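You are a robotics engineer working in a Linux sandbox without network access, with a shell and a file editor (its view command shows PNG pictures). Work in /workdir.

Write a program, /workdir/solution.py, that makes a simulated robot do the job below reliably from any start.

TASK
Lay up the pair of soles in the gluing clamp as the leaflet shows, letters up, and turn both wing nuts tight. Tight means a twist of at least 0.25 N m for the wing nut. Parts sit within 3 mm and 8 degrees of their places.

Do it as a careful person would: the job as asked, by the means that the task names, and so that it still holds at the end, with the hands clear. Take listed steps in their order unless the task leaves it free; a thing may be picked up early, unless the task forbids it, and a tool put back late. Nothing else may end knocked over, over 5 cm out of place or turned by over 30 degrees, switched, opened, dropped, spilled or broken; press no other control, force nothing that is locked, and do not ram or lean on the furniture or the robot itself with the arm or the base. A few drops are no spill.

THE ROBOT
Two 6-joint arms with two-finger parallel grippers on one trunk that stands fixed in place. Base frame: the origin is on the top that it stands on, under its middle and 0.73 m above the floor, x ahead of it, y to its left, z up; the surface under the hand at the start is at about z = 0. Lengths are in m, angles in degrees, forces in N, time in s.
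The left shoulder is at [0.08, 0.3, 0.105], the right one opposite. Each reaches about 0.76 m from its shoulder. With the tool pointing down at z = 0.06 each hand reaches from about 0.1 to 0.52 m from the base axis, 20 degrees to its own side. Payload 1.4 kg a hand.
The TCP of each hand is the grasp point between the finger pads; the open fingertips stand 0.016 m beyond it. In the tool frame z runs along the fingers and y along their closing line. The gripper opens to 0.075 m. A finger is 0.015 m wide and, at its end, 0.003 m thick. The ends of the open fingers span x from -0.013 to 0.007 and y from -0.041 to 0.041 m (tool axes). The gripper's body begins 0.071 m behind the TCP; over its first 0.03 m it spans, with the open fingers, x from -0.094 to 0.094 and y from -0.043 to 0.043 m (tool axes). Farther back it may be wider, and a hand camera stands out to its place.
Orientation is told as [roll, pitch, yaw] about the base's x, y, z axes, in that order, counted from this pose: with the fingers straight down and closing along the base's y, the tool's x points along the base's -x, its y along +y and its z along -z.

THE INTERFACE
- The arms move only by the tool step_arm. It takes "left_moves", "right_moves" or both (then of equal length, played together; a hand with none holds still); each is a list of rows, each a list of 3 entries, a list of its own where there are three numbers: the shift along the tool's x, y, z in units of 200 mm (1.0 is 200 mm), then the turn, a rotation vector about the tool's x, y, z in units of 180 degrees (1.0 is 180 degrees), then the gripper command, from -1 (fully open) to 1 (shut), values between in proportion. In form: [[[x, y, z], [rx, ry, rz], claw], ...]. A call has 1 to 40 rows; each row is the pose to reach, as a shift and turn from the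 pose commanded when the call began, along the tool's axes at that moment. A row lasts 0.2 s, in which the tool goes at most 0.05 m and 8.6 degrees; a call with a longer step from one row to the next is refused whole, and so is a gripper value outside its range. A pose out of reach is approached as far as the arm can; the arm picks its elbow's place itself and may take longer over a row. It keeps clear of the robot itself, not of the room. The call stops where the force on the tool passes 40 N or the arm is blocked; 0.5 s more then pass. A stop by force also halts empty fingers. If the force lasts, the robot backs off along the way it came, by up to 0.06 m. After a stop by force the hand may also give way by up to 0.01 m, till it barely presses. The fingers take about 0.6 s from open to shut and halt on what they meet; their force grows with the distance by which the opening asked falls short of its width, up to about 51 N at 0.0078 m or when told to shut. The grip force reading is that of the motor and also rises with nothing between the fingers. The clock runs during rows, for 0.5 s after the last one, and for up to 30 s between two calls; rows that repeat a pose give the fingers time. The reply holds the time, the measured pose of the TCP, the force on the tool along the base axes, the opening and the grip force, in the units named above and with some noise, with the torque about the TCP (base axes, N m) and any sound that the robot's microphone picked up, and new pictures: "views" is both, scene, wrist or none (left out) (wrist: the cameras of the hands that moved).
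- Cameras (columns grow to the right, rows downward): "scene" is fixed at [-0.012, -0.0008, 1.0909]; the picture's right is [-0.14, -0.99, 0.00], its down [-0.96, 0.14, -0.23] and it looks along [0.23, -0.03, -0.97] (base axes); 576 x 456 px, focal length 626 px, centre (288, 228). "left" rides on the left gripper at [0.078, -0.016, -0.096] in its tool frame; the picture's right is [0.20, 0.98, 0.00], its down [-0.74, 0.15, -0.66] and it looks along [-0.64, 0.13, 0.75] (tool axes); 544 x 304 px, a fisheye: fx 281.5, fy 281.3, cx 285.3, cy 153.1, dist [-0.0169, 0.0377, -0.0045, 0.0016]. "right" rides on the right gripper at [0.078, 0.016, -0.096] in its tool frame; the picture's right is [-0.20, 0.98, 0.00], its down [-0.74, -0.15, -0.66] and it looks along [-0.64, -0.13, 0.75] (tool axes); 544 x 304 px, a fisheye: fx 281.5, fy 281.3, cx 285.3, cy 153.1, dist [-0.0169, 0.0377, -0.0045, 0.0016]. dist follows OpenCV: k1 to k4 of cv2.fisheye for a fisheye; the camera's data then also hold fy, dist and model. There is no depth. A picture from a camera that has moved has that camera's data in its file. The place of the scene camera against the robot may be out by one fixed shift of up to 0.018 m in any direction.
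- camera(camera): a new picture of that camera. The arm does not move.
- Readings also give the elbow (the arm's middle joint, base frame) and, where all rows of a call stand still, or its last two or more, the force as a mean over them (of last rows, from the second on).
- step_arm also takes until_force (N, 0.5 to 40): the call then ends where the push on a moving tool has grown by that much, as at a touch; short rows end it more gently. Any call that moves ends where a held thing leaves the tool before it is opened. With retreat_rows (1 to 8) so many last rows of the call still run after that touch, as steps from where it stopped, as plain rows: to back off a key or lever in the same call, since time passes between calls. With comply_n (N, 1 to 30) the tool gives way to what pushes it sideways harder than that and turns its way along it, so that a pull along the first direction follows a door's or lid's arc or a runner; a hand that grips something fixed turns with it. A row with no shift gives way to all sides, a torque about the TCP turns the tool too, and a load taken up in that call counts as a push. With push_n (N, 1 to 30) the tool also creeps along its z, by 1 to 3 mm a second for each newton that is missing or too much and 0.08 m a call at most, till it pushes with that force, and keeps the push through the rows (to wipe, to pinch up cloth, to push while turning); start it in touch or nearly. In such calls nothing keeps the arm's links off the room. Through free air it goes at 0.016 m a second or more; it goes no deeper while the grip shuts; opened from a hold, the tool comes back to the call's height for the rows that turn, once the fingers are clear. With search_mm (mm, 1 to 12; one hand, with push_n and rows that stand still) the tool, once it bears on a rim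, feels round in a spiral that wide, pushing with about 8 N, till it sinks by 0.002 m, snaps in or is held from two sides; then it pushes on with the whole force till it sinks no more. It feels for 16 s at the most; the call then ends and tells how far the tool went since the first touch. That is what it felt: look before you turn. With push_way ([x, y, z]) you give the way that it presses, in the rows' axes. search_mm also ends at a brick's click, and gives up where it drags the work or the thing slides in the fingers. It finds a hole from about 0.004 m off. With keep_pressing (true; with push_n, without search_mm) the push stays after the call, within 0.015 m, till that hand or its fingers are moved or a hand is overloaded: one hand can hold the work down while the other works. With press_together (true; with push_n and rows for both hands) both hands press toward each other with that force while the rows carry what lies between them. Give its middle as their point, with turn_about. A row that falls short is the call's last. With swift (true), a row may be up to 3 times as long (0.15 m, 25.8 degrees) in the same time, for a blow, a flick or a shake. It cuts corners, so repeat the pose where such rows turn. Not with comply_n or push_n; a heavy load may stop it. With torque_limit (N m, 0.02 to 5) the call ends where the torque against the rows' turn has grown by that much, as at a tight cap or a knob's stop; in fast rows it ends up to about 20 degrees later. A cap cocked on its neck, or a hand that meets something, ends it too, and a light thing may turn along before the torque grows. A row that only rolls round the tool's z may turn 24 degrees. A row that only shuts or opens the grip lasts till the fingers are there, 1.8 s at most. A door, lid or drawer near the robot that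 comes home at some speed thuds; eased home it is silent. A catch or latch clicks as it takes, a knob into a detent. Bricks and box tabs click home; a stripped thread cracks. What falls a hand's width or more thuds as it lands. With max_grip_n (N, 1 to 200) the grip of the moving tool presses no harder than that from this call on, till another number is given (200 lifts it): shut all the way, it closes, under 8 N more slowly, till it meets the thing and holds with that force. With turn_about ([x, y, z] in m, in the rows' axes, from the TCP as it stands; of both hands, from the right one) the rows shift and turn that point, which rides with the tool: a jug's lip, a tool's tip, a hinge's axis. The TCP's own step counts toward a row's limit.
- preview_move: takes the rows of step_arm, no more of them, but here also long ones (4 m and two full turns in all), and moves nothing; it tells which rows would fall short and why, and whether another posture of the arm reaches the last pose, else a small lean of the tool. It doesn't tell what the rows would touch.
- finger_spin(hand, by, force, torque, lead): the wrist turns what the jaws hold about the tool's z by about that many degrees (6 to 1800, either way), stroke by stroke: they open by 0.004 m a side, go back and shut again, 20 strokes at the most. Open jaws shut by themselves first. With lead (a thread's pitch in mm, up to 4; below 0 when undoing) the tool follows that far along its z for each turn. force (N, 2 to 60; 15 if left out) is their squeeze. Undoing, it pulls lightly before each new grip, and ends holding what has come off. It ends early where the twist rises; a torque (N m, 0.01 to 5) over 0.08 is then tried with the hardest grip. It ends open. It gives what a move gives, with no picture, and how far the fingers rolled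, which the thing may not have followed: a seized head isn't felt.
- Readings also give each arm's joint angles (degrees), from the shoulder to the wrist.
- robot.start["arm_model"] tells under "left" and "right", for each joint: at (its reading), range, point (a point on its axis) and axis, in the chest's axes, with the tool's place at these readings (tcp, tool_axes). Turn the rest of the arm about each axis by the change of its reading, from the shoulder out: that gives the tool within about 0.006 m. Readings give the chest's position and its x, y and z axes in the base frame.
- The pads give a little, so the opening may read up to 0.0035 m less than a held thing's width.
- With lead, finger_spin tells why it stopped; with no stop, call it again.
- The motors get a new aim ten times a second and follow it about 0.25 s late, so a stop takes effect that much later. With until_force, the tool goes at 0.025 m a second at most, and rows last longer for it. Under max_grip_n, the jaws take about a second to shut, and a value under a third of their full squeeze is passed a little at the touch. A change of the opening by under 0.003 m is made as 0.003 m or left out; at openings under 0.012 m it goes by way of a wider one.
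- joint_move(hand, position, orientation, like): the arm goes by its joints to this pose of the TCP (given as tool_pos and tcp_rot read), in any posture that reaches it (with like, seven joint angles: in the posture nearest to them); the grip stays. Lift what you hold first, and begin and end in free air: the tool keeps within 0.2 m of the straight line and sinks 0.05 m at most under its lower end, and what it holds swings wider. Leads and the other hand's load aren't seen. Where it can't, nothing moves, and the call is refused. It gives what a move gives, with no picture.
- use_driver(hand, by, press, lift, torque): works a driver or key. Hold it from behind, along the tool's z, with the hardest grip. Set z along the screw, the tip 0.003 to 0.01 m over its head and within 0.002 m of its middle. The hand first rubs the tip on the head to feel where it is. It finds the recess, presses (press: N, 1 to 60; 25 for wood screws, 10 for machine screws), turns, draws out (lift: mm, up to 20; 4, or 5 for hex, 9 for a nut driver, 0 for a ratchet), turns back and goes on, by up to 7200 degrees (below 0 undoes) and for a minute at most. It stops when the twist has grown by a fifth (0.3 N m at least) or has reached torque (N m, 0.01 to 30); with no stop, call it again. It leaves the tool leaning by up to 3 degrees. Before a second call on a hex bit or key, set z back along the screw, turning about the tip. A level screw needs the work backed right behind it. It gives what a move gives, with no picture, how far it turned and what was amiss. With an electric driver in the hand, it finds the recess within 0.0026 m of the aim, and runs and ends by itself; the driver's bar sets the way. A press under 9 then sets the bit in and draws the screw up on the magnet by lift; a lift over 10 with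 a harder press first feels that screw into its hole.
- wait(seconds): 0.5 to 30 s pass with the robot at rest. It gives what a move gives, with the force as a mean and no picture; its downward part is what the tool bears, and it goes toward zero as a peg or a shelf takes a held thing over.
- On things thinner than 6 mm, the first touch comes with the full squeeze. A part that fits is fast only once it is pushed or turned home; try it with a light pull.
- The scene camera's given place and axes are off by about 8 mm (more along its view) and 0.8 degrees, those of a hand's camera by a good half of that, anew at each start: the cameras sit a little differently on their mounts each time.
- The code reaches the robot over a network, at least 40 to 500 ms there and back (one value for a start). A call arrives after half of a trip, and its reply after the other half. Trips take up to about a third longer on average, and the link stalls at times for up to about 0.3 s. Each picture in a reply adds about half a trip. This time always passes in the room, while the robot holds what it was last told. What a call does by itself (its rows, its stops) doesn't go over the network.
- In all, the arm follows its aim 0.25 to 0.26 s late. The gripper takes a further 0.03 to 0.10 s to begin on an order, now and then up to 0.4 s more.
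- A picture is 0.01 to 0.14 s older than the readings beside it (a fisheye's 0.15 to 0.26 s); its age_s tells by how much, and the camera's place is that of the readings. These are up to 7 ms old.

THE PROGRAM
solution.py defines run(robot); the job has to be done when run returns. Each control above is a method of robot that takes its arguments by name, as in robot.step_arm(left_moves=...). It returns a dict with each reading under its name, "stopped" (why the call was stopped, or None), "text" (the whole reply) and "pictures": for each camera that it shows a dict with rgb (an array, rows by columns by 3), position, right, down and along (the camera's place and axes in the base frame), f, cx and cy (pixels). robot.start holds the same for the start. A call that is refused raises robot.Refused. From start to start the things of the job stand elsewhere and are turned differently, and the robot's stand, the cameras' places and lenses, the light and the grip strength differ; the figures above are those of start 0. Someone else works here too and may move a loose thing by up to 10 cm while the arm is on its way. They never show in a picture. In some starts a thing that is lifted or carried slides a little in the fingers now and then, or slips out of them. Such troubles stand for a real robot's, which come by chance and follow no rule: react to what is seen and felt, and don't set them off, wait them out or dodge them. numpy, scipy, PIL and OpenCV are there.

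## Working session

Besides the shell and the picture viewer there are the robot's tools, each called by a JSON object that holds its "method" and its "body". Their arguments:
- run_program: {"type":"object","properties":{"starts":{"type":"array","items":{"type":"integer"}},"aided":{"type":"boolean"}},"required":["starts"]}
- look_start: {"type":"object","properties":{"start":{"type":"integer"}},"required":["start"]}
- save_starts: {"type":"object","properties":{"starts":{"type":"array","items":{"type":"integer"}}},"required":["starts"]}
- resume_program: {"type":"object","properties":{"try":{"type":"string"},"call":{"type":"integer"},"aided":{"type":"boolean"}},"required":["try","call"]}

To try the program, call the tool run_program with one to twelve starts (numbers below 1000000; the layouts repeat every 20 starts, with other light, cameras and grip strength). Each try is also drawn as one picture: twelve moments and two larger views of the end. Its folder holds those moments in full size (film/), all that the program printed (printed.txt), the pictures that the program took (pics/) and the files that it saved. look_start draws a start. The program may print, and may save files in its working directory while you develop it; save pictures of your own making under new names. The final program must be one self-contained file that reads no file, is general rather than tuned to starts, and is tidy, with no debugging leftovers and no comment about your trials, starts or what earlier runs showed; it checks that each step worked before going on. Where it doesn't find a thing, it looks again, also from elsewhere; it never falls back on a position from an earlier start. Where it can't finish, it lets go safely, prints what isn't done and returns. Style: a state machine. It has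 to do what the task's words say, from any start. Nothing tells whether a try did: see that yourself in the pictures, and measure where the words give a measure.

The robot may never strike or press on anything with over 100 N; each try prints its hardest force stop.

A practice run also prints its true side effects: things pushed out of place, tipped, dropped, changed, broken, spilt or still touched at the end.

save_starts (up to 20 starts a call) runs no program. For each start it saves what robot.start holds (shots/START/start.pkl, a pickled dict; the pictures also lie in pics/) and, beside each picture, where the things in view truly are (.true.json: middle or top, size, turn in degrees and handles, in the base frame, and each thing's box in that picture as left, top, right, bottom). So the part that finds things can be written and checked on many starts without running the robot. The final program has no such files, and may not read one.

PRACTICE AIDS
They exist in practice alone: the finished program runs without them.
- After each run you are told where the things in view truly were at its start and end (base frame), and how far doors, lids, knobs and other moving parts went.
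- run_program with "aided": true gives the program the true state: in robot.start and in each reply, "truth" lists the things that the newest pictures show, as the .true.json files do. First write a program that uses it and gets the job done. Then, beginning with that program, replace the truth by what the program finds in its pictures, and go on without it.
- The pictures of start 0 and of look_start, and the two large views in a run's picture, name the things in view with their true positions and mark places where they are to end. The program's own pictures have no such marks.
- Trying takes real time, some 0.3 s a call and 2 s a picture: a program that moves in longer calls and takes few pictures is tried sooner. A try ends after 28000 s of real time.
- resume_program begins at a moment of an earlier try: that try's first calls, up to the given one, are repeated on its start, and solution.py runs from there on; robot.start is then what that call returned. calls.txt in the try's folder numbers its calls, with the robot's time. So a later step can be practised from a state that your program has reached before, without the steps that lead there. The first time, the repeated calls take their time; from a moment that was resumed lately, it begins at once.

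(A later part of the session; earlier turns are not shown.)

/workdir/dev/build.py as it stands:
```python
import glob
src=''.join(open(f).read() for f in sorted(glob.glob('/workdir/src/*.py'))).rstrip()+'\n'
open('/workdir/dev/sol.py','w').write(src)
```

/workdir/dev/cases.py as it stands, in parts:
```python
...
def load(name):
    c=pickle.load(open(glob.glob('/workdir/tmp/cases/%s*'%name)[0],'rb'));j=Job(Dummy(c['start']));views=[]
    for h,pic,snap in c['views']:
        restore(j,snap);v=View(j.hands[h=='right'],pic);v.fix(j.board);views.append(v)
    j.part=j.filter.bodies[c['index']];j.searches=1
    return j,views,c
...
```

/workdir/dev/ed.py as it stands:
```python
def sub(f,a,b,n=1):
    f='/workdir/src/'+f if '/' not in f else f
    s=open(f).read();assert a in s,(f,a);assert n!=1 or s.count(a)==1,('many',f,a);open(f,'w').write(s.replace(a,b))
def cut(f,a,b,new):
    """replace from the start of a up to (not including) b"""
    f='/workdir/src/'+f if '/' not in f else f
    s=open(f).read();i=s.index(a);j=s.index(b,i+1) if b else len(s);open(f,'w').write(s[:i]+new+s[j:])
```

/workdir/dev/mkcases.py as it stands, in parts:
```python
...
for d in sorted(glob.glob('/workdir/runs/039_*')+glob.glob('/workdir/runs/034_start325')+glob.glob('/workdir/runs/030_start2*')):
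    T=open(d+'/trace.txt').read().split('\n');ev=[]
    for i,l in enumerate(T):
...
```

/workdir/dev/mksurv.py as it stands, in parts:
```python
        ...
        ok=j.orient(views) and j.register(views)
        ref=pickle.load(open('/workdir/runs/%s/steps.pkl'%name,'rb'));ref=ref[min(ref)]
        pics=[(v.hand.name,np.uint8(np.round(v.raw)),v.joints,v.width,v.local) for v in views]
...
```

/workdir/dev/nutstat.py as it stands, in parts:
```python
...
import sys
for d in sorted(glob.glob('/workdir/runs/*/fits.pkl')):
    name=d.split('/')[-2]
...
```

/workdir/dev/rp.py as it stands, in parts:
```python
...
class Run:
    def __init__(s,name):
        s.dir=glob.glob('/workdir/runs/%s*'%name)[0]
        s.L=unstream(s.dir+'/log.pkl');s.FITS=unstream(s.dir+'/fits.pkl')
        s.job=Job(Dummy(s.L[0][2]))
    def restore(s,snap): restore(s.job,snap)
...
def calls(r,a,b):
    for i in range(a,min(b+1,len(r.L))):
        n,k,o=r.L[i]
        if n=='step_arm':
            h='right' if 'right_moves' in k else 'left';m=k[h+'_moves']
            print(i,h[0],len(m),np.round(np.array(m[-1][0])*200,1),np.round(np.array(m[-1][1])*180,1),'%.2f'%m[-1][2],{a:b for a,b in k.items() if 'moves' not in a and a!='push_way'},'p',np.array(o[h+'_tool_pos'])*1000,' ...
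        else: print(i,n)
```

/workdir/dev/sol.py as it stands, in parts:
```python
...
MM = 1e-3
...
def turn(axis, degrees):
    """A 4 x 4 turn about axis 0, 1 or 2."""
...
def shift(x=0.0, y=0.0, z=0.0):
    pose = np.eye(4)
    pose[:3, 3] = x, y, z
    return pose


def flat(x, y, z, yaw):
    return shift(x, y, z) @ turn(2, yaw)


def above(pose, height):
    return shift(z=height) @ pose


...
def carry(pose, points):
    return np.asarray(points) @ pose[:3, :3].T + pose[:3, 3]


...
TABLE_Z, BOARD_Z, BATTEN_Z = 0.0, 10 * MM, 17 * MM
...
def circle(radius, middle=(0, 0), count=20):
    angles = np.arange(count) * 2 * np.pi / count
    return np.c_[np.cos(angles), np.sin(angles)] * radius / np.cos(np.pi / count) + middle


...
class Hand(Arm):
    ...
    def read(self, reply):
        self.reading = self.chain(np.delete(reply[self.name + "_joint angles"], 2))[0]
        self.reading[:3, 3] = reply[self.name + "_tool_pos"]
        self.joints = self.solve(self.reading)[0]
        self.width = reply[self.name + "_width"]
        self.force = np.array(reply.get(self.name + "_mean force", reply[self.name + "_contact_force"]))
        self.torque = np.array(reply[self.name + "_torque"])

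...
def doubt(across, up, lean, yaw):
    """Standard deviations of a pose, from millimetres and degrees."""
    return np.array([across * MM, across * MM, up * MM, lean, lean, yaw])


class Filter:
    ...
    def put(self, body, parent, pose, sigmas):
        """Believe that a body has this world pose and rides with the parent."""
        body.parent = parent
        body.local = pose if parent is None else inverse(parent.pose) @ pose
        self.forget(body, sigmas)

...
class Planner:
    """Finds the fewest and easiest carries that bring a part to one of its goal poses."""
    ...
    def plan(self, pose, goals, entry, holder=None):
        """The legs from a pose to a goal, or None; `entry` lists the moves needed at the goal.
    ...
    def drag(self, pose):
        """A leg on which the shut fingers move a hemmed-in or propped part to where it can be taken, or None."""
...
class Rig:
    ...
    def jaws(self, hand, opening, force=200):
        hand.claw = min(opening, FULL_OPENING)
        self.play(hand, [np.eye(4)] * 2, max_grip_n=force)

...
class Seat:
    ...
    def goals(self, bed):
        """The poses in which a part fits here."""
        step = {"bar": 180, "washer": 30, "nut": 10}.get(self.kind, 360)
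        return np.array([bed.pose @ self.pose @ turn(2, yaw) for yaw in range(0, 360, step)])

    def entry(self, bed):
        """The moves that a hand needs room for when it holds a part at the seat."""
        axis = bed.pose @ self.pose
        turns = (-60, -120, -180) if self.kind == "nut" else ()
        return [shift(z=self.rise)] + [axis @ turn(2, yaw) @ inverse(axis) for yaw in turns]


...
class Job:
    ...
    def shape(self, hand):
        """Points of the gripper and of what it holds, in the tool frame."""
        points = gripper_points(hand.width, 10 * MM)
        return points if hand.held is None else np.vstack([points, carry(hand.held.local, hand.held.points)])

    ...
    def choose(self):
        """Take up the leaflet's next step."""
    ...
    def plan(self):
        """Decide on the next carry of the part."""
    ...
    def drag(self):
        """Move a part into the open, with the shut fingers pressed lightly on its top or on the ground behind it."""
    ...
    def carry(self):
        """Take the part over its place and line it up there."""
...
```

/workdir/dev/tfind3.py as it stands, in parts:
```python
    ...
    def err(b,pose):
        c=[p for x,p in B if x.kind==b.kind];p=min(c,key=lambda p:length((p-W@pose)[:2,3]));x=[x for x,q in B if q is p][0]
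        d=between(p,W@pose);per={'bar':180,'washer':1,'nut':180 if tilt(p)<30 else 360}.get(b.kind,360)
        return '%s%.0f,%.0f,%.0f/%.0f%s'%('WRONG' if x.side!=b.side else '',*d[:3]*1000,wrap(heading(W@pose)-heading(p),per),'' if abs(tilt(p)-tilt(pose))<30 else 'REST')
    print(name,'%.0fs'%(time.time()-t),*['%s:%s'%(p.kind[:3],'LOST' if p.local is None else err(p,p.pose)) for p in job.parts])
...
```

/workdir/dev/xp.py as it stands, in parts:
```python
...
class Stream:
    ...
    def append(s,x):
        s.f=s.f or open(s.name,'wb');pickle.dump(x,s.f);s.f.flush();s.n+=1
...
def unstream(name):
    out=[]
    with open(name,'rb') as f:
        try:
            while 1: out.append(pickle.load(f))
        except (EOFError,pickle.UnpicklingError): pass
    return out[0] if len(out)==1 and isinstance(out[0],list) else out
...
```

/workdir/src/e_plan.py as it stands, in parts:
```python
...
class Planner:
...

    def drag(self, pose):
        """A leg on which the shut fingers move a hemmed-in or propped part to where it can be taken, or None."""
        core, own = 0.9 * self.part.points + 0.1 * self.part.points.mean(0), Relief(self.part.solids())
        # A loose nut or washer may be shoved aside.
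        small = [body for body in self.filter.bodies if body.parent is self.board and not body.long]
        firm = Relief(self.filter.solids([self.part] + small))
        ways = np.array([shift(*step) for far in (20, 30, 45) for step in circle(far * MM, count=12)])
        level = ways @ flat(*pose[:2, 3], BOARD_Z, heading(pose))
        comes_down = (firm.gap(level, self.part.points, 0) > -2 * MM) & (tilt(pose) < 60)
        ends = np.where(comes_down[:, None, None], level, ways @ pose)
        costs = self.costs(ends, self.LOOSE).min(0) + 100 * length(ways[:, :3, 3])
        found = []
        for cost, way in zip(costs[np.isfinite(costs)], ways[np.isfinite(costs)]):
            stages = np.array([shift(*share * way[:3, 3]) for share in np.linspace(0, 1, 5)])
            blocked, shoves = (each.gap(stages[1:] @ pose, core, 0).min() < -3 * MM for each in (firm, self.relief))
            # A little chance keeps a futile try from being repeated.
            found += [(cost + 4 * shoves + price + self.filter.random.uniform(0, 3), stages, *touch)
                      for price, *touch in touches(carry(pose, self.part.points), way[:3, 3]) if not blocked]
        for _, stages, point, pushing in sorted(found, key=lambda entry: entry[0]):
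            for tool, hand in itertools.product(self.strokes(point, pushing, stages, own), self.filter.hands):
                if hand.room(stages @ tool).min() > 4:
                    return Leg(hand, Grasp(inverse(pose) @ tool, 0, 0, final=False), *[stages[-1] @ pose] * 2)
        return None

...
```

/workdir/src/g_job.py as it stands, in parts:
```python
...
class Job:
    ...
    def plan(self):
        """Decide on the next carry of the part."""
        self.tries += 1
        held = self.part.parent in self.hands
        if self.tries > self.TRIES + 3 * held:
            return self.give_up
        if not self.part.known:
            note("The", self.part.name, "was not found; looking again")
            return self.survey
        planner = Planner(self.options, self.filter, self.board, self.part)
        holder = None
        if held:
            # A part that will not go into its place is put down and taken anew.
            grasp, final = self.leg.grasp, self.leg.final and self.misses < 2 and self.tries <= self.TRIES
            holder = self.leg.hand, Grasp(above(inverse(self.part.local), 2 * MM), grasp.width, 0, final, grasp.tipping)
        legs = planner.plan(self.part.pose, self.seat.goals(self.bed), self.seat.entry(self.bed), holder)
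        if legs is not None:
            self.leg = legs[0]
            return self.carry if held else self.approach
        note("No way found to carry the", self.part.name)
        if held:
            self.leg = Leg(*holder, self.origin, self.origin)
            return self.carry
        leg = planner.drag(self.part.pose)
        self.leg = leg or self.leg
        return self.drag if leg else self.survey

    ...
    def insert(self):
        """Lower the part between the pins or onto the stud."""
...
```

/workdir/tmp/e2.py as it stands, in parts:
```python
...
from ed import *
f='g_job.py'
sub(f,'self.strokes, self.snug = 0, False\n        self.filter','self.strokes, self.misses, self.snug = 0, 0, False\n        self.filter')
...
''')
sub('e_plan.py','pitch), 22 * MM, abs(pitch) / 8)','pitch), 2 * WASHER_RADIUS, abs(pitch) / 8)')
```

```bash
cd /workdir/dev; export OMP_NUM_THREADS=1 OPENBLAS_NUM_THREADS=1; cat > tnose.py <<'E'
from rp import *
import sys,time
r=Run(sys.argv[1]);steps=pickle.load(open(r.dir+'/steps.pkl','rb'));keys=sorted(steps)
r.restore(steps[keys[13]]);j=r.job;j.choose();print(j.seat.name,fmt(j.bed.pose),fmt(j.board.pose))
rng=np.random.default_rng(0);n={'plan':0,'drag':0,'none':0}
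def nose(x,y,yaw,t): 
    p=flat(x,y,0,yaw)@turn(0,t)@shift(z=-.0115);return above(p,BOARD_Z-carry(p,j.part.points)[:,2].min())
cases=[(.417,-.202,y,t) for y in (76,-104) for t in (110,120)]+[(rng.uniform(.38,.47),rng.uniform(-.35,.25),rng.uniform(0,360),rng.choice([90,110,120])) for _ in range(int(sys.argv[2]))]
for c in cases:
    j.filter.put(j.part,j.board,nose(*c),doubt(1,1,1,1));t=time.time()
    P=Planner(j.options,j.filter,j.board,j.part);legs=P.plan(j.part.pose,j.seat.goals(j.bed),j.seat.entry(j.bed))
    leg=None if legs else P.drag(j.part.pose);k='plan' if legs else 'drag' if leg else 'none';n[k]+=1
    if k!='plan': print(np.round(c,3),k,leg and np.round((leg.target-j.part.pose)[:2,3]*1e3),'%.1fs'%(time.time()-t),flush=True)
print(n)
E
timeout 570 python3 tnose.py 034_start339 60
```

```text
heel nut (207.0 -99.2 10.4 | yaw -4.9 tilt 0.1) (338.1 -110.2 -0.2 | yaw 0.9 tilt 0.1)
[  0.417  -0.202  76.    120.   ] drag [-40.  23.] 1.0s
[  0.412  -0.007 115.873 120.   ] drag [-31.   0.] 0.9s
[  0.455   0.122  86.173 120.   ] none None 0.9s
[  0.421   0.128  83.031 120.   ] none None 1.0s
[  0.431  -0.195  87.003 120.   ] none None 1.0s
[  0.459  -0.044 123.946 110.   ] drag [-40.  23.] 0.9s
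[  0.447   0.166  88.973 120.   ] none None 1.0s
{'plan': 57, 'drag': 3, 'none': 4}
```

```bash
cd /workdir; cat > tmp/e3.py <<'E'
import sys; sys.path.insert(0,'/workdir/dev')
from ed import *
sub('e_plan.py','    def drag(self, pose):\n','    def drag(self, pose, distances):\n')
sub('e_plan.py','for far in (20, 30, 45) for step in circle(far * MM, count=12)','for far in distances for step in circle(far * MM, count=12)')
sub('e_plan.py','for share in np.linspace(0, 1, 5)])','for share in np.linspace(0, 1, max(distances) // 9)])')
sub('g_job.py','leg = planner.drag(self.part.pose)','leg = planner.drag(self.part.pose, (20, 30, 45)) or planner.drag(self.part.pose, (70, 100))')
sub('/workdir/dev/tnose.py','P.drag(j.part.pose)','P.drag(j.part.pose,(20,30,45)) or P.drag(j.part.pose,(70,100))')
E
python3 tmp/e3.py; python3 dev/build.py; cd dev; export OMP_NUM_THREADS=1 OPENBLAS_NUM_THREADS=1; timeout 500 python3 tnose.py 034_start339 100; cat > cams.py <<'E'
import json,glob,numpy as np,sys
d0='/workdir/runs/'+sys.argv[1]
calls=[l.split() for l in open(d0+'/calls.txt')]
cams=[c for c in calls if c[3]=='camera']
fs=sorted(glob.glob(d0+'/pics/*.json'));fs=[f for f in fs if not f.split('/')[-1].startswith('000')]
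for c,f in zip(cams,fs):
    d=json.load(open(f));p=np.array(d['position']);a=np.array(d['along']);t=p+a*(0.01-p[2])/a[2]
    if int(sys.argv[2])<=int(c[0])<=int(sys.argv[3]): print(c[0],c[1],f.split('/')[-1][:5],*np.round(p*1e3).astype(int),end=' | ')
E
python3 cams.py 045_start616 240 680
```

```text
heel nut (207.0 -99.2 10.4 | yaw -4.9 tilt 0.1) (338.1 -110.2 -0.2 | yaw 0.9 tilt 0.1)
[  0.417  -0.202  76.    120.   ] drag [-40.  23.] 0.9s
[  0.412  -0.007 115.873 120.   ] drag [-31.   0.] 1.0s
[  0.455   0.122  86.173 120.   ] drag [-104.    0.] 1.1s
[  0.421   0.128  83.031 120.   ] drag [-104.    0.] 1.1s
[  0.431  -0.195  87.003 120.   ] drag [-90.  52.] 1.1s
[  0.459  -0.044 123.946 110.   ] drag [-40.  23.] 0.9s
[  0.447   0.166  88.973 120.   ] drag [-104.    0.] 1.0s
[  0.458   0.071 105.813 110.   ] drag [-47.   0.] 0.9s
[  0.391   0.086 100.83  120.   ] drag [-31.   0.] 1.0s
[  0.451  -0.016  80.083 120.   ] drag [-52. -90.] 1.1s
{'plan': 94, 'drag': 10, 'none': 0}
240 414.0 275_r 474 -344 182 | 242 415.9 277_r 477 -343 149 | 248 423.6 283_r 477 -342 145 | 250 430.0 285_r 197 -149 188 | 252 431.5 288_r 197 -149 185 | 260 440.1 296_r 197 -150 164 | 263 444.1 299_r 197 -150 208 | 265 450.5 301_r 500 -144 181 | 267 452.6 303_r 505 -147 139 | 276 467.8 313_r 375 -224 217 | 278 471.3 315_r 420 -330 220 | 280 478.8 318_r 500 -147 182 | 282 480.8 320_r 502 -146 138 | 287 486.9 325_r 504 -145 138 | 290 498.7 328_r 318 -194 215 | 292 500.2 330_r 319 -196 212 | 308 529.0 347_r 319 -198 173 | 312 535.7 352_r 238 -200 218 | 314 540.6 354_r 459 -128 150 | 316 542.7 356_r 463 -129 111 | 321 548.6 361_r 464 -129 115 | 323 553.9 363_r 235 -232 183 | 325 555.4 365_r 237 -230 181 | 341 584.3 382_r 238 -232 142 | 345 590.6 386_r 156 -231 185 | 347 596.4 389_r 329 -163 183 | 349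 598.4 391_r 330 -161 142 | 354 604.5 396_r 329 -160 145 | 356 613.1 398_r 394 -174 212 | 358 614.6 400_r 396 -175 210 | 369 626.9 411_r 398 -176 179 | 372 631.0 415_r 398 -175 223 | 375 644.5 418_l 373 49 201 | 377 646.5 420_l 376 46 158 | 382 652.8 425_l 376 45 162 | 385 666.5 429_l 312 -100 223 | 387 668.0 431_l 314 -102 220 | 398 680.4 442_l 317 -101 193 | 401 684.5 445_l 318 -102 236 | 403 690.0 447_l 475 45 159 | 406 705.2 451_r 341 -103 187 | 408 707.2 453_r 343 -101 149 | 418 722.7 463_r 284 -103 221 | 420 726.3 465_r 374 -174 223 | 422 734.3 467_r 328 -78 177 | 429 749.4 475_r 308 -101 218 | 431 753.0 477_r 391 -177 221 | 433 756.6 479_r 241 -147 226 | 435 760.2 481_r 302 8 224 | 438 777.7 485_l 475 39 184 | 440 779.8 487_l 478 46 137 | 446 790.9 493_l 310 138 90 | 458 820.8 506_r 245 -14 184 | 460 822.6 508_r 245 -19 151 | 465 828.9 513_r 246 -18 150 | 467 833.7 515_r 331 -193 218 | 469 835.2 517_r 330 -190 218 | 476 842.6 524_r 330 -190 206 | 491 888.6 540_r 331 -190 204 | 507 935.7 557_r 331 -190 202 | 523 982.1 574_r 331 -190 200 | 539 1029.0 591_r 331 -190 199 | 559 1091.6 612_r 438 -157 186 | 561 1095.0 614_r 444 -187 203 | 563 1097.1 616_r 439 -188 165 | 569 1107.4 622_r 283 -278 116 | 580 1125.4 634_r 334 -189 179 | 582 1127.2 636_r 331 -188 147 | 587 1133.3 641_r 332 -188 145 | 589 1141.5 643_r 262 -198 215 | 591 1143.1 645_r 262 -198 212 | 601 1154.6 655_r 264 -200 201 | 615 1199.4 670_r 263 -200 198 | 631 1245.8 686_r 264 -200 196 | 647 1295.9 703_r 264 -200 195 | 663 1345.3 720_r 263 -200 193 | 
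```

View /workdir/runs/045_start616/film.png

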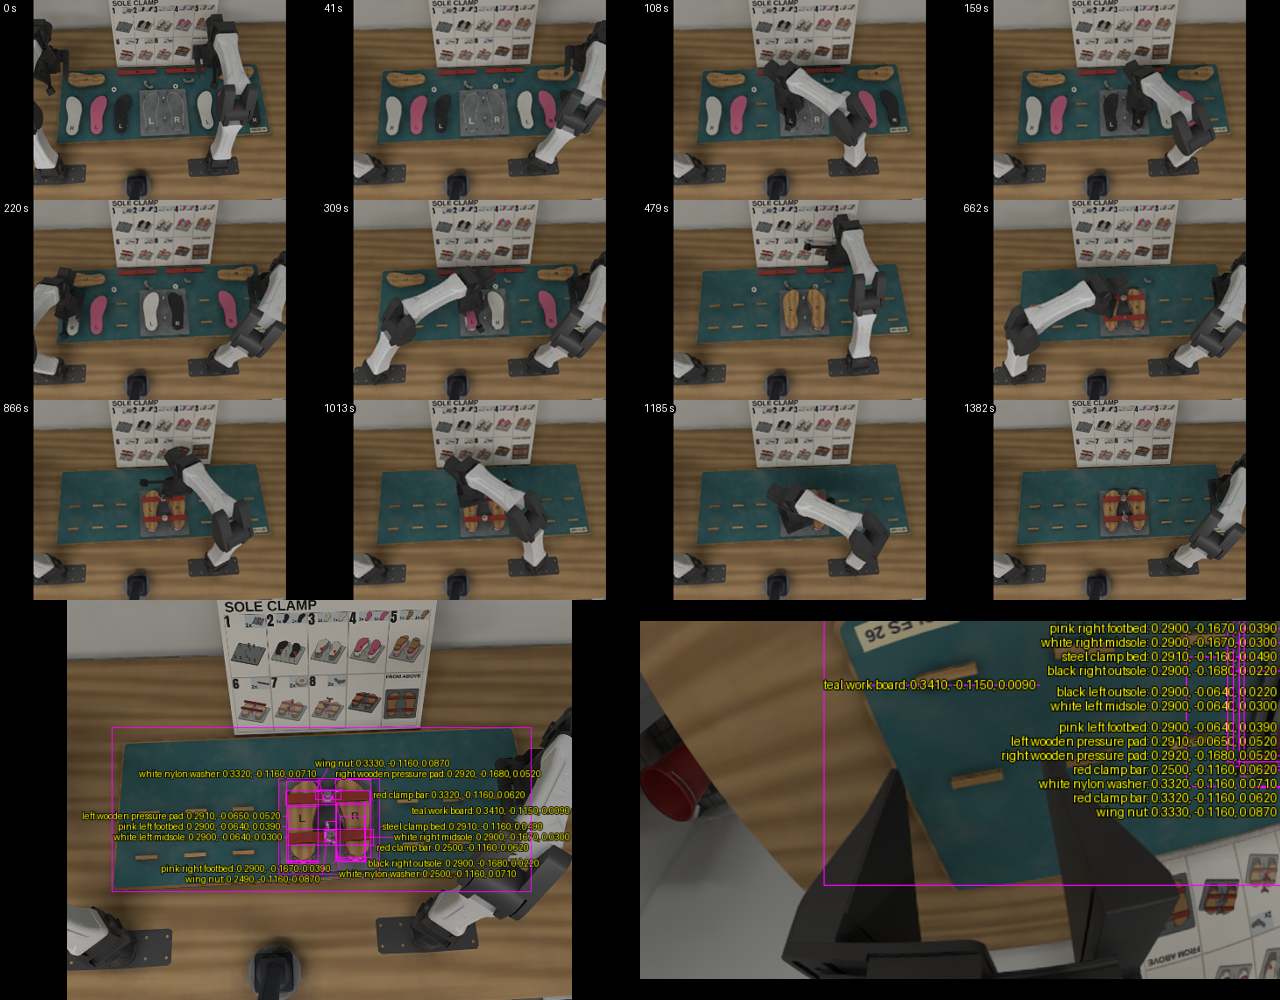

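```bash
cd /workdir; ls runs/045_start616/film; python3 - <<'E'
import cv2,numpy as np,glob
for run in ('045_start616','040_start604','040_start611'):
    fs=sorted(glob.glob(f'runs/{run}/film/*.png'));print(run)
    a=cv2.imread(fs[0]).astype(np.float32);m=lambda i:np.clip((i[...,0]-i[...,2]+10)/30,0,1)
    H,W=a.shape[:2];ims=[]
    for f in fs[1:]:
        b=cv2.imread(f).astype(np.float32)
        if b.shape!=a.shape: continue
        d=m(b)-m(a);ims.append(cv2.putText(np.uint8(128+127*d),f.split('/')[-1],(5,20),0,.6,0))
    ims+= [ims[0]*0]*(12-len(ims))
    im=np.vstack([np.hstack(ims[i:i+3]) for i in range(0,12,3)]);print(im.shape)
    cv2.imwrite(f'tmp/d_{run}.png',cv2.resize(im,None,fx=1500/im.shape[1],fy=1500/im.shape[1],interpolation=cv2.INTER_AREA))
E
```

```text
00_0s.png
01_41s.png
02_108s.png
03_159s.png
04_220s.png
05_309s.png
06_479s.png
07_662s.png
08_866s.png
09_1013s.png
10_1185s.png
11_1382s.png
045_start616
(1600, 1920)
040_start604
(1600, 1920)
040_start611
(1600, 1920)
```

View /workdir/tmp/d_045_start616.png

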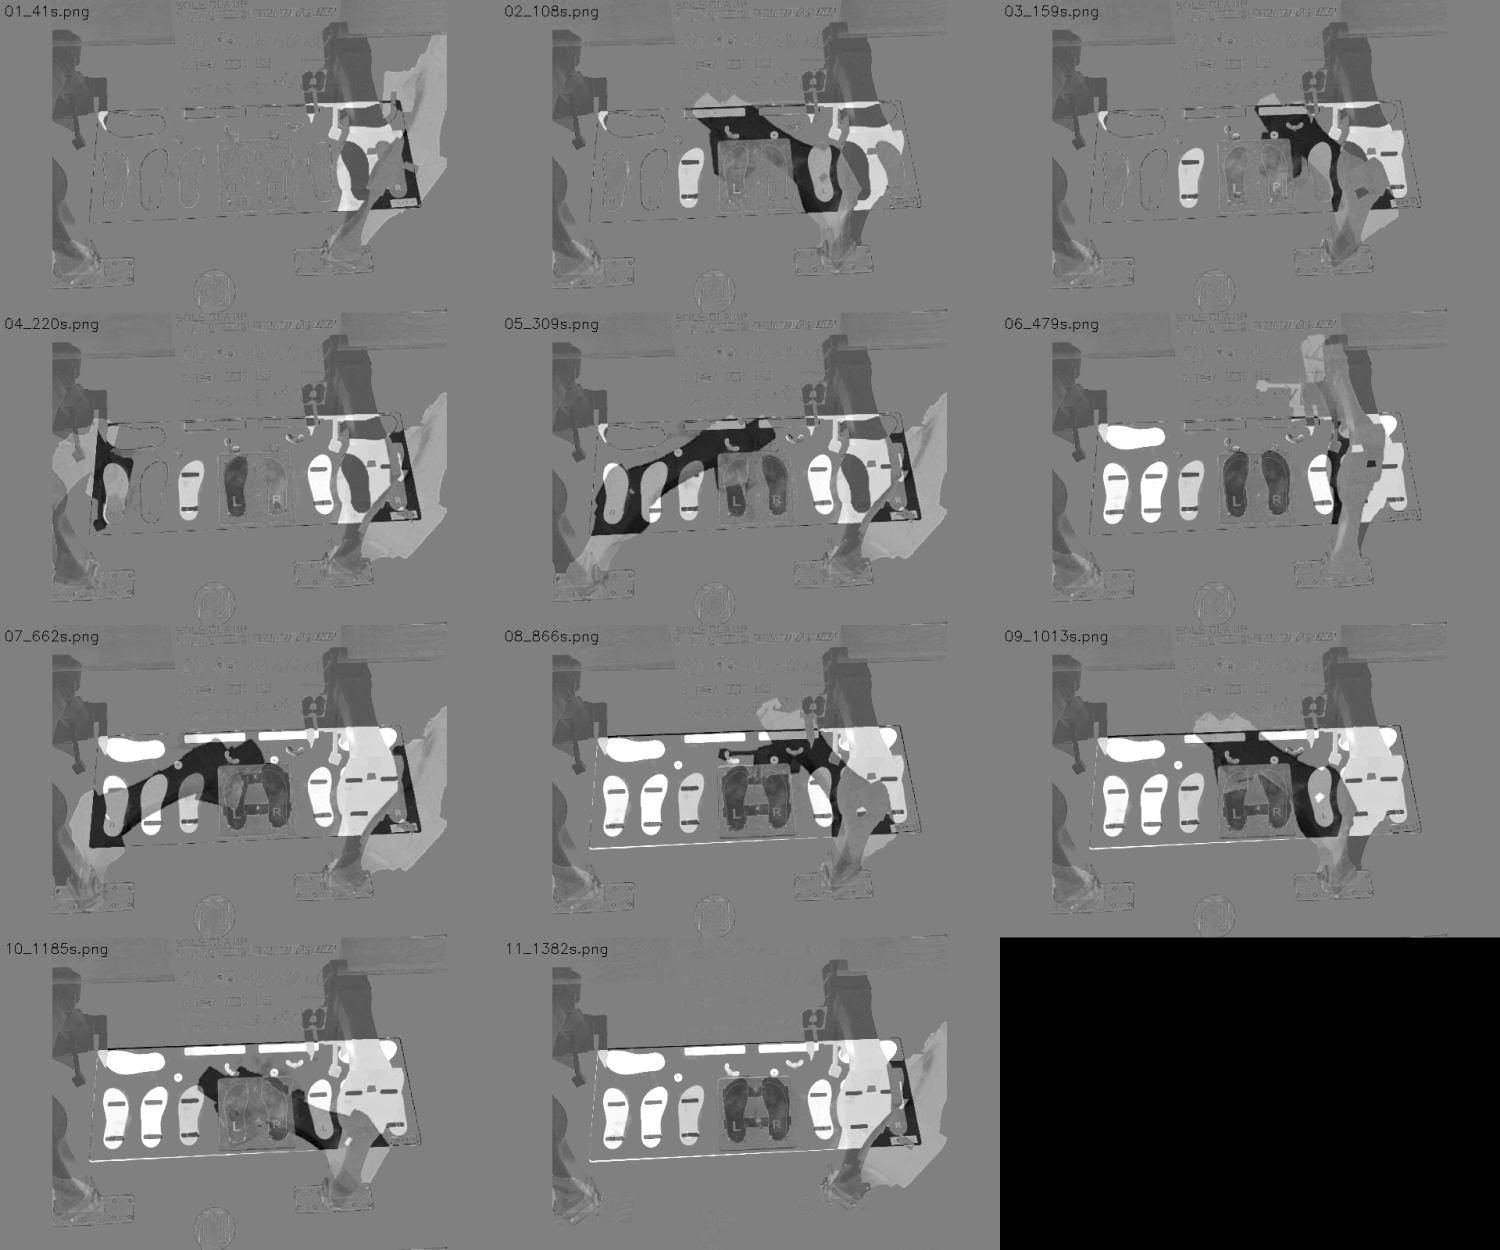

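```bash
cd /workdir; awk 'NR>1{if($1>=401&&$1<=466)printf "%s:%s%.1f ",$1,substr($4,1,1),$2-p} {p=$2}' runs/045_start616/calls.txt; echo; python3 - <<'E'
import cv2,numpy as np,glob
ims=[cv2.imread(glob.glob('runs/045_start616/pics/%s_*.png'%n)[0]) for n in ('447','451','453','463','467','475','485','487','493','506')]
ims=[np.clip(i*1.4,0,255).astype(np.uint8) for i in ims]+[ims[0]*0]*2
cv2.imwrite('tmp/a.png',np.vstack([np.hstack(ims[i:i+3]) for i in (0,3,6,9)]))
E
cat > solution.py <<'E'
def run(robot):
    s=robot.start
    print(s['stopped'],[(k,s[k]) for k in s if 'contact' in k or 'tool_pos' in k or 'width' in k])
E
```

```text
401:c0.2 402:s5.3 403:c0.2 404:s8.2 405:s6.8 406:c0.2 407:s1.9 408:c0.1 409:s1.7 410:s1.3 411:s1.3 412:s1.7 413:s2.8 414:s1.3 415:s2.1 416:s1.1 417:s2.1 418:c0.1 419:s3.4 420:c0.2 421:s7.8 422:c0.2 423:s2.5 424:s2.1 425:s4.1 426:s1.6 427:s2.2 428:s2.4 429:c0.2 430:s3.4 431:c0.2 432:s3.4 433:c0.2 434:s3.4 435:c0.2 436:s10.2 437:s7.2 438:c0.1 439:s1.9 440:c0.2 441:s1.7 442:s1.3 443:s1.2 444:s1.7 445:s5.1 446:c0.1 447:s1.9 448:s1.1 449:s1.1 450:s1.0 451:s1.3 452:s1.3 453:s2.6 454:s1.1 455:s2.4 456:s8.7 457:s7.2 458:c0.2 459:s1.7 460:c0.1 461:s1.9 462:s1.3 463:s1.3 464:s1.7 465:c0.1 466:s4.6 
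```

View /workdir/tmp/a.png

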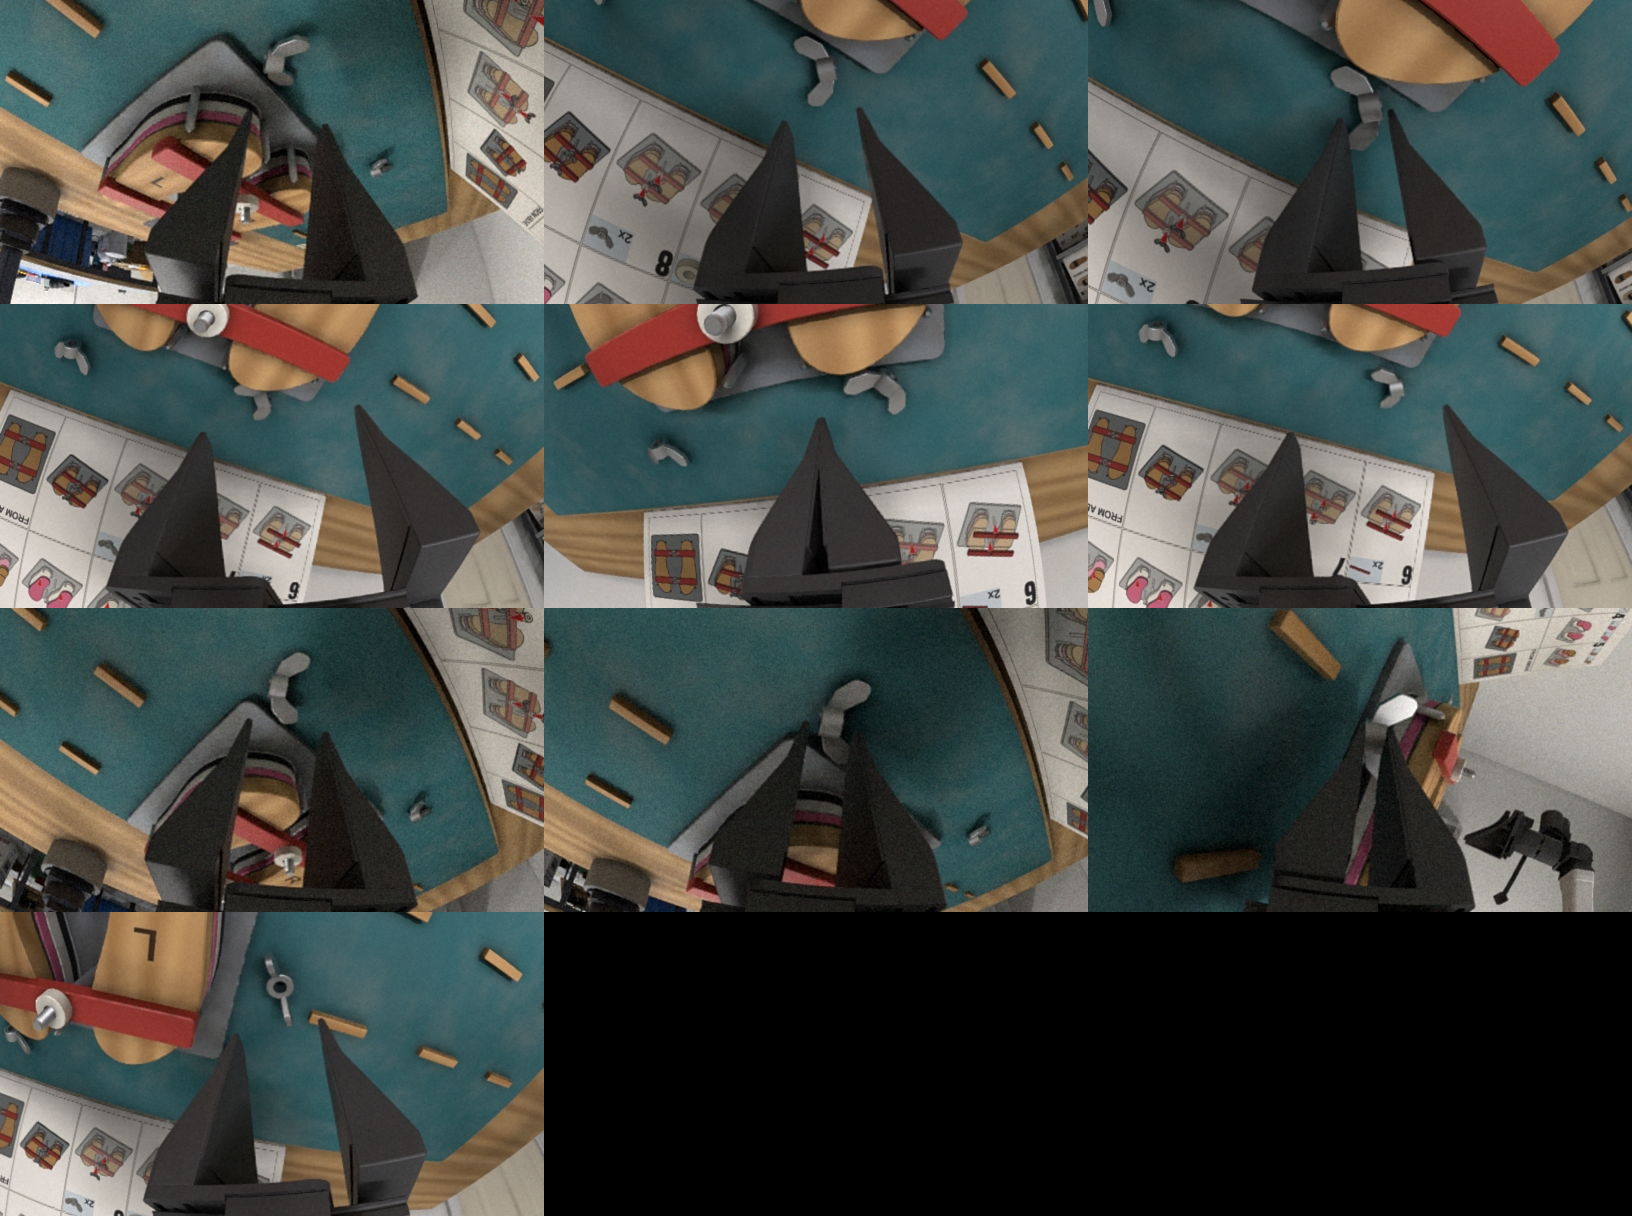

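{"method": "resume_program", "body": {"try": "045_start616", "call": 437}}

```text
start 616: the program ran to its end; ended at 778 s after 0 calls; force stops 0; side effects: none; picture: runs/046_start616/film.png
truly, at the start (base frame, m): steel clamp bed middle [0.293, -0.116, 0.049], turned -90.0 degrees; black left outsole middle [0.291, 0.058, 0.021], turned -3.0 degrees; white left midsole middle [0.291, -0.292, 0.022], turned 2.0 degrees; pink left footbed middle [0.291, 0.156, 0.021], turned -2.0 degrees; left wooden pressure pad middle [0.452, 0.212, 0.019], turned 90.0 degrees; black right outsole middle [0.291, -0.485, 0.021], turned 3.0 degrees; white right midsole middle [0.291, 0.257, 0.022], turned -2.0 degrees; pink right footbed middle [0.291, -0.387, 0.021], turned 2.0 degrees; right wooden pressure pad middle [0.452, -0.444, 0.019], turned -90.0 degrees; red clamp bar middle [0.48, -0.011, 0.015], turned -90.0 degrees; white nylon washer middle [0.405, -0.174, 0.014], turned -90.0 degrees; red clamp bar middle [0.48, -0.221, 0.015], turned -90.0 degrees; white nylon washer middle [0.402, 0.092, 0.014], turned -40.0 degrees; wing nut middle [0.414, -0.053, 0.019], turned 47.0 degrees; wing nut middle [0.428, -0.233, 0.019], turned 89.0 degrees; teal work board middle [0.343, -0.116, 0.009], turned -90.0 degrees
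truly, at the end (base frame, m): steel clamp bed middle [0.293, -0.116, 0.049], turned -90.0 degrees; black left outsole middle [0.292, -0.064, 0.022], turned 0.0 degrees; white left midsole middle [0.292, -0.064, 0.031], turned 0.0 degrees; pink left footbed middle [0.292, -0.064, 0.04], turned 0.0 degrees; left wooden pressure pad middle [0.293, -0.064, 0.052], turned 0.0 degrees; black right outsole middle [0.292, -0.168, 0.022], turned -1.0 degrees; white right midsole middle [0.292, -0.167, 0.031], turned 0.0 degrees; pink right footbed middle [0.293, -0.167, 0.04], turned -1.0 degrees; right wooden pressure pad middle [0.294, -0.168, 0.052], turned 1.0 degrees; red clamp bar middle [0.251, -0.115, 0.063], turned -89.0 degrees; white nylon washer middle [0.334, -0.116, 0.072], turned 56.0 degrees; red clamp bar middle [0.335, -0.116, 0.063], turned 90.0 degrees; white nylon washer middle [0.251, -0.115, 0.072], turned 91.0 degrees; wing nut middle [0.417, -0.028, 0.018], turned 35.0 degrees; wing nut middle [0.428, -0.235, 0.018], turned 89.0 degrees; teal work board middle [0.343, -0.116, 0.009], turned -90.0 degrees
None [('left_tool_pos', [0.4172, -0.0217, 0.09]), ('left_contact_force', [-3.4, 3.5, -1.3]), ('left_width', 0.0338), ('right_tool_pos', [0.2522, -0.4646, 0.1371]), ('right_contact_force', [-0.7, -0.3, -0.4]), ('right_width', 0.0749)]
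```

{"method": "resume_program", "body": {"try": "045_start616", "call": 453}}

```text
start 616: the program ran to its end; ended at 801 s after 0 calls; force stops 1, the hardest at 40 N; side effects: none; picture: runs/047_start616/film.png
truly, at the start (base frame, m): steel clamp bed middle [0.293, -0.116, 0.049], turned -90.0 degrees; black left outsole middle [0.291, 0.058, 0.021], turned -3.0 degrees; white left midsole middle [0.291, -0.292, 0.022], turned 2.0 degrees; pink left footbed middle [0.291, 0.156, 0.021], turned -2.0 degrees; left wooden pressure pad middle [0.452, 0.212, 0.019], turned 90.0 degrees; black right outsole middle [0.291, -0.485, 0.021], turned 3.0 degrees; white right midsole middle [0.291, 0.257, 0.022], turned -2.0 degrees; pink right footbed middle [0.291, -0.387, 0.021], turned 2.0 degrees; right wooden pressure pad middle [0.452, -0.444, 0.019], turned -90.0 degrees; red clamp bar middle [0.48, -0.011, 0.015], turned -90.0 degrees; white nylon washer middle [0.405, -0.174, 0.014], turned -90.0 degrees; red clamp bar middle [0.48, -0.221, 0.015], turned -90.0 degrees; white nylon washer middle [0.402, 0.092, 0.014], turned -40.0 degrees; wing nut middle [0.414, -0.053, 0.019], turned 47.0 degrees; wing nut middle [0.428, -0.233, 0.019], turned 89.0 degrees; teal work board middle [0.343, -0.116, 0.009], turned -90.0 degrees
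truly, at the end (base frame, m): steel clamp bed middle [0.291, -0.115, 0.049], turned -90.0 degrees; black left outsole middle [0.289, -0.063, 0.022], turned 1.0 degrees; white left midsole middle [0.289, -0.064, 0.031], turned 0.0 degrees; pink left footbed middle [0.289, -0.063, 0.04], turned 0.0 degrees; left wooden pressure pad middle [0.29, -0.064, 0.052], turned 0.0 degrees; black right outsole middle [0.29, -0.167, 0.022], turned -1.0 degrees; white right midsole middle [0.29, -0.167, 0.031], turned 0.0 degrees; pink right footbed middle [0.291, -0.167, 0.04], turned 0.0 degrees; right wooden pressure pad middle [0.292, -0.168, 0.052], turned 1.0 degrees; red clamp bar middle [0.249, -0.115, 0.063], turned -89.0 degrees; white nylon washer middle [0.332, -0.115, 0.072], turned 57.0 degrees; red clamp bar middle [0.332, -0.115, 0.063], turned 91.0 degrees; white nylon washer middle [0.248, -0.115, 0.072], turned 91.0 degrees; wing nut middle [0.315, 0.011, 0.022], turned 34.0 degrees; wing nut middle [0.426, -0.234, 0.018], turned 89.0 degrees; teal work board middle [0.341, -0.115, 0.009], turned -90.0 degrees
stopped in row 10 (left hand): the force on the tool passed its limit at 40 N (the readings are from after the stop); the commanded pose is now the measured one [('left_tool_pos', [0.2975, 0.0304, 0.0263]), ('left_contact_force', [-0.5, 1.6, 0.7]), ('left_width', 0.0194), ('right_tool_pos', [0.2522, -0.4646, 0.1371]), ('right_contact_force', [-0.5, -0.4, -0.2]), ('right_width', 0.0749)]
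```

```bash
cd /workdir/dev; export OMP_NUM_THREADS=1 OPENBLAS_NUM_THREADS=1; cat > srstat.py <<'E'
from rp import *
import sys,re
for d in sorted(glob.glob('/workdir/runs/*/fits.pkl')):
    name=d.split('/')[-2]
    if name[:3] not in sys.argv[1:]: continue
    t=open(d.replace('fits.pkl','trace.txt')).read()
    a=[int(x) for x in re.findall(r'\[(\d+)\] carry -> set_right',t)];b=[int(x) for x in re.findall(r'\[(\d+)\] set_right ->',t)]
    if not a: continue
    L=unstream(d.replace('fits','log'))
    for i,j in zip(a,b):
        out=[]
        for n,k,o in L[i+1:j+1]:
            h='right' if 'right_moves' in k else 'left';F=o[h+'_contact_force']
            out.append(('J' if 'max_grip_n' in k else '')+'%.0f/%.0f'%(F[2],np.hypot(*F[:2]))+('!' if o['stopped'] else ''))
        print(name,i,h[0],'w%.0f'%(L[i+1][2][h+'_width']*1e3),*out,flush=True)
E
timeout 560 python3 srstat.py 030 034 039 041 028
```

```text
030_start200 645 r w8 0/1 -2/3 1/1 2/2 6/1 J1/0 2/8 J1/4 -1/0
030_start200 693 r w10 0/1 1/1 1/1 2/3 3/3 J3/2 2/3 J2/3 -1/0
030_start200 734 r w11 2/0 1/1 1/1 2/1 6/4 J2/1 2/2 J2/3 -2/3
030_start200 855 r w11 1/1 0/0 1/2 1/4 2/3 J3/3 1/2 J2/3 -0/0
030_start203 743 l w11 0/1 0/1 0/1 2/2 4/0 J1/0 -1/1 J1/2 -1/1
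030_start209 66 r w7 2/0 1/1 2/1 2/0 3/5 J0/1 -0/3 J-0/2 -1/0
030_start211 622 l w16 1/0 -1/2 3/2 6/6 J0/1 -0/3 J-0/2 -1/0
030_start211 843 r w10 2/1 3/1 2/2 4/1 4/3 J4/4 1/3 J3/2 -2/1
030_start212 226 r w8 2/1 1/0 2/1 1/1 1/1 J1/2 -1/1 J-2/1 -2/1
034_start320 380 r w10 1/1 1/1 1/0 1/1 3/1 J3/2 4/3 J1/1 -1/1
034_start320 504 r w10 1/1 0/2 2/2 2/1 3/2 J4/1 1/3 J2/3 -0/4
034_start322 548 l w10 1/1 2/1 2/2 2/2 3/1 J3/2 -2/3 J-1/3 -2/0
034_start323 418 r w10 0/0 1/1 2/0 2/0 3/2 J3/1 2/2 J2/3 -1/1
034_start323 542 l w10 0/1 -2/3 2/2 1/3 6/2 J2/1 1/4 J1/3 -1/2
034_start325 584 r w10 1/1 1/1 1/1 2/1 4/1 J4/2 1/3 J1/2 -1/1
034_start326 518 r w10 0/0 2/1 1/0 3/1 4/0 J3/1 2/3 J2/3 -1/1
034_start327 508 l w10 1/1 2/1 1/1 2/1 4/1 J1/1 -0/2 J-0/1 -2/0
034_start328 507 r w10 2/1 2/2 1/2 3/0 3/1 J3/1 -1/3 J-1/3 -2/1
034_start330 411 r w10 1/0 0/2 2/1 2/2 2/3 J2/2 2/3 J3/2 -1/1
034_start330 534 l w10 3/1 1/1 3/1 3/2 4/2 J2/1 -0/3 J-0/3 -1/1
034_start335 448 r w11 -0/2 1/1 1/1 2/1 3/1 J4/2 1/2 J1/2 0/2
034_start335 574 l w10 2/1 3/1 4/0 4/4 9/9 J1/1 0/3 J0/4 -3/0
034_start339 369 r w10 1/2 2/1 2/2 4/1 2/2 J0/1 -1/2 J-0/2 -2/1
034_start339 490 l w10 1/1 0/1 2/1 3/2 4/3 J5/3 2/2 J2/2 -1/0
039_start500 576 r w10 1/1 1/0 1/0 0/1 3/1 J3/2 2/2 J1/2 -1/0
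039_start500 698 r w10 0/1 0/2 2/2 4/1 4/2 J-0/1 2/4 J2/2 -2/2
039_start501 406 r w10 1/1 1/1 0/0 1/2 3/1 J4/1 1/4 J2/3 -1/1
039_start502 344 r w10 -1/0 -2/2 -1/2 1/2 5/3 J2/2 -0/2 J0/3 -0/0
039_start502 504 r w8 1/1 2/1 -0/3 2/2 2/1 J3/0 -0/2 J-0/0 -2/1
039_start502 688 r w11 1/1 2/1 2/1 2/1 2/1 J3/1 -4/2 J-2/3 -2/1
039_start503 508 l w10 1/5 1/3 1/1 1/1 3/6 J2/1 -0/6 J1/5 -2/1
039_start503 648 r w10 2/1 1/0 2/1 2/1 2/1 J1/2 -0/2 J-0/2 -2/1
039_start506 683 r w10 0/0 0/1 2/2 2/2 4/2 J4/2 6/16 J6/16 -2/0
039_start508 589 r w11 0/1 -1/2 1/1 1/1 4/0 J3/2 1/3 J0/3 -2/0
039_start516 438 r w10 2/1 2/1 2/1 2/1 2/2 J1/1 -2/2 J-0/3 -2/2
039_start516 557 r w11 0/1 1/2 2/1 1/1 3/1 J2/3 2/4 J2/2 -1/1
039_start517 422 l w8 2/1 2/1 -0/2 4/2 3/3 J-1/1 0/3 J0/3 -1/0
041_start608 570 r w10 1/1 2/1 2/1 3/2 -1/2 J0/0 -1/3 J-1/3 -2/1
041_start611 389 r w10 2/1 1/1 1/1 2/2 -0/2 J2/1 0/3 J-0/3 -1/1
```

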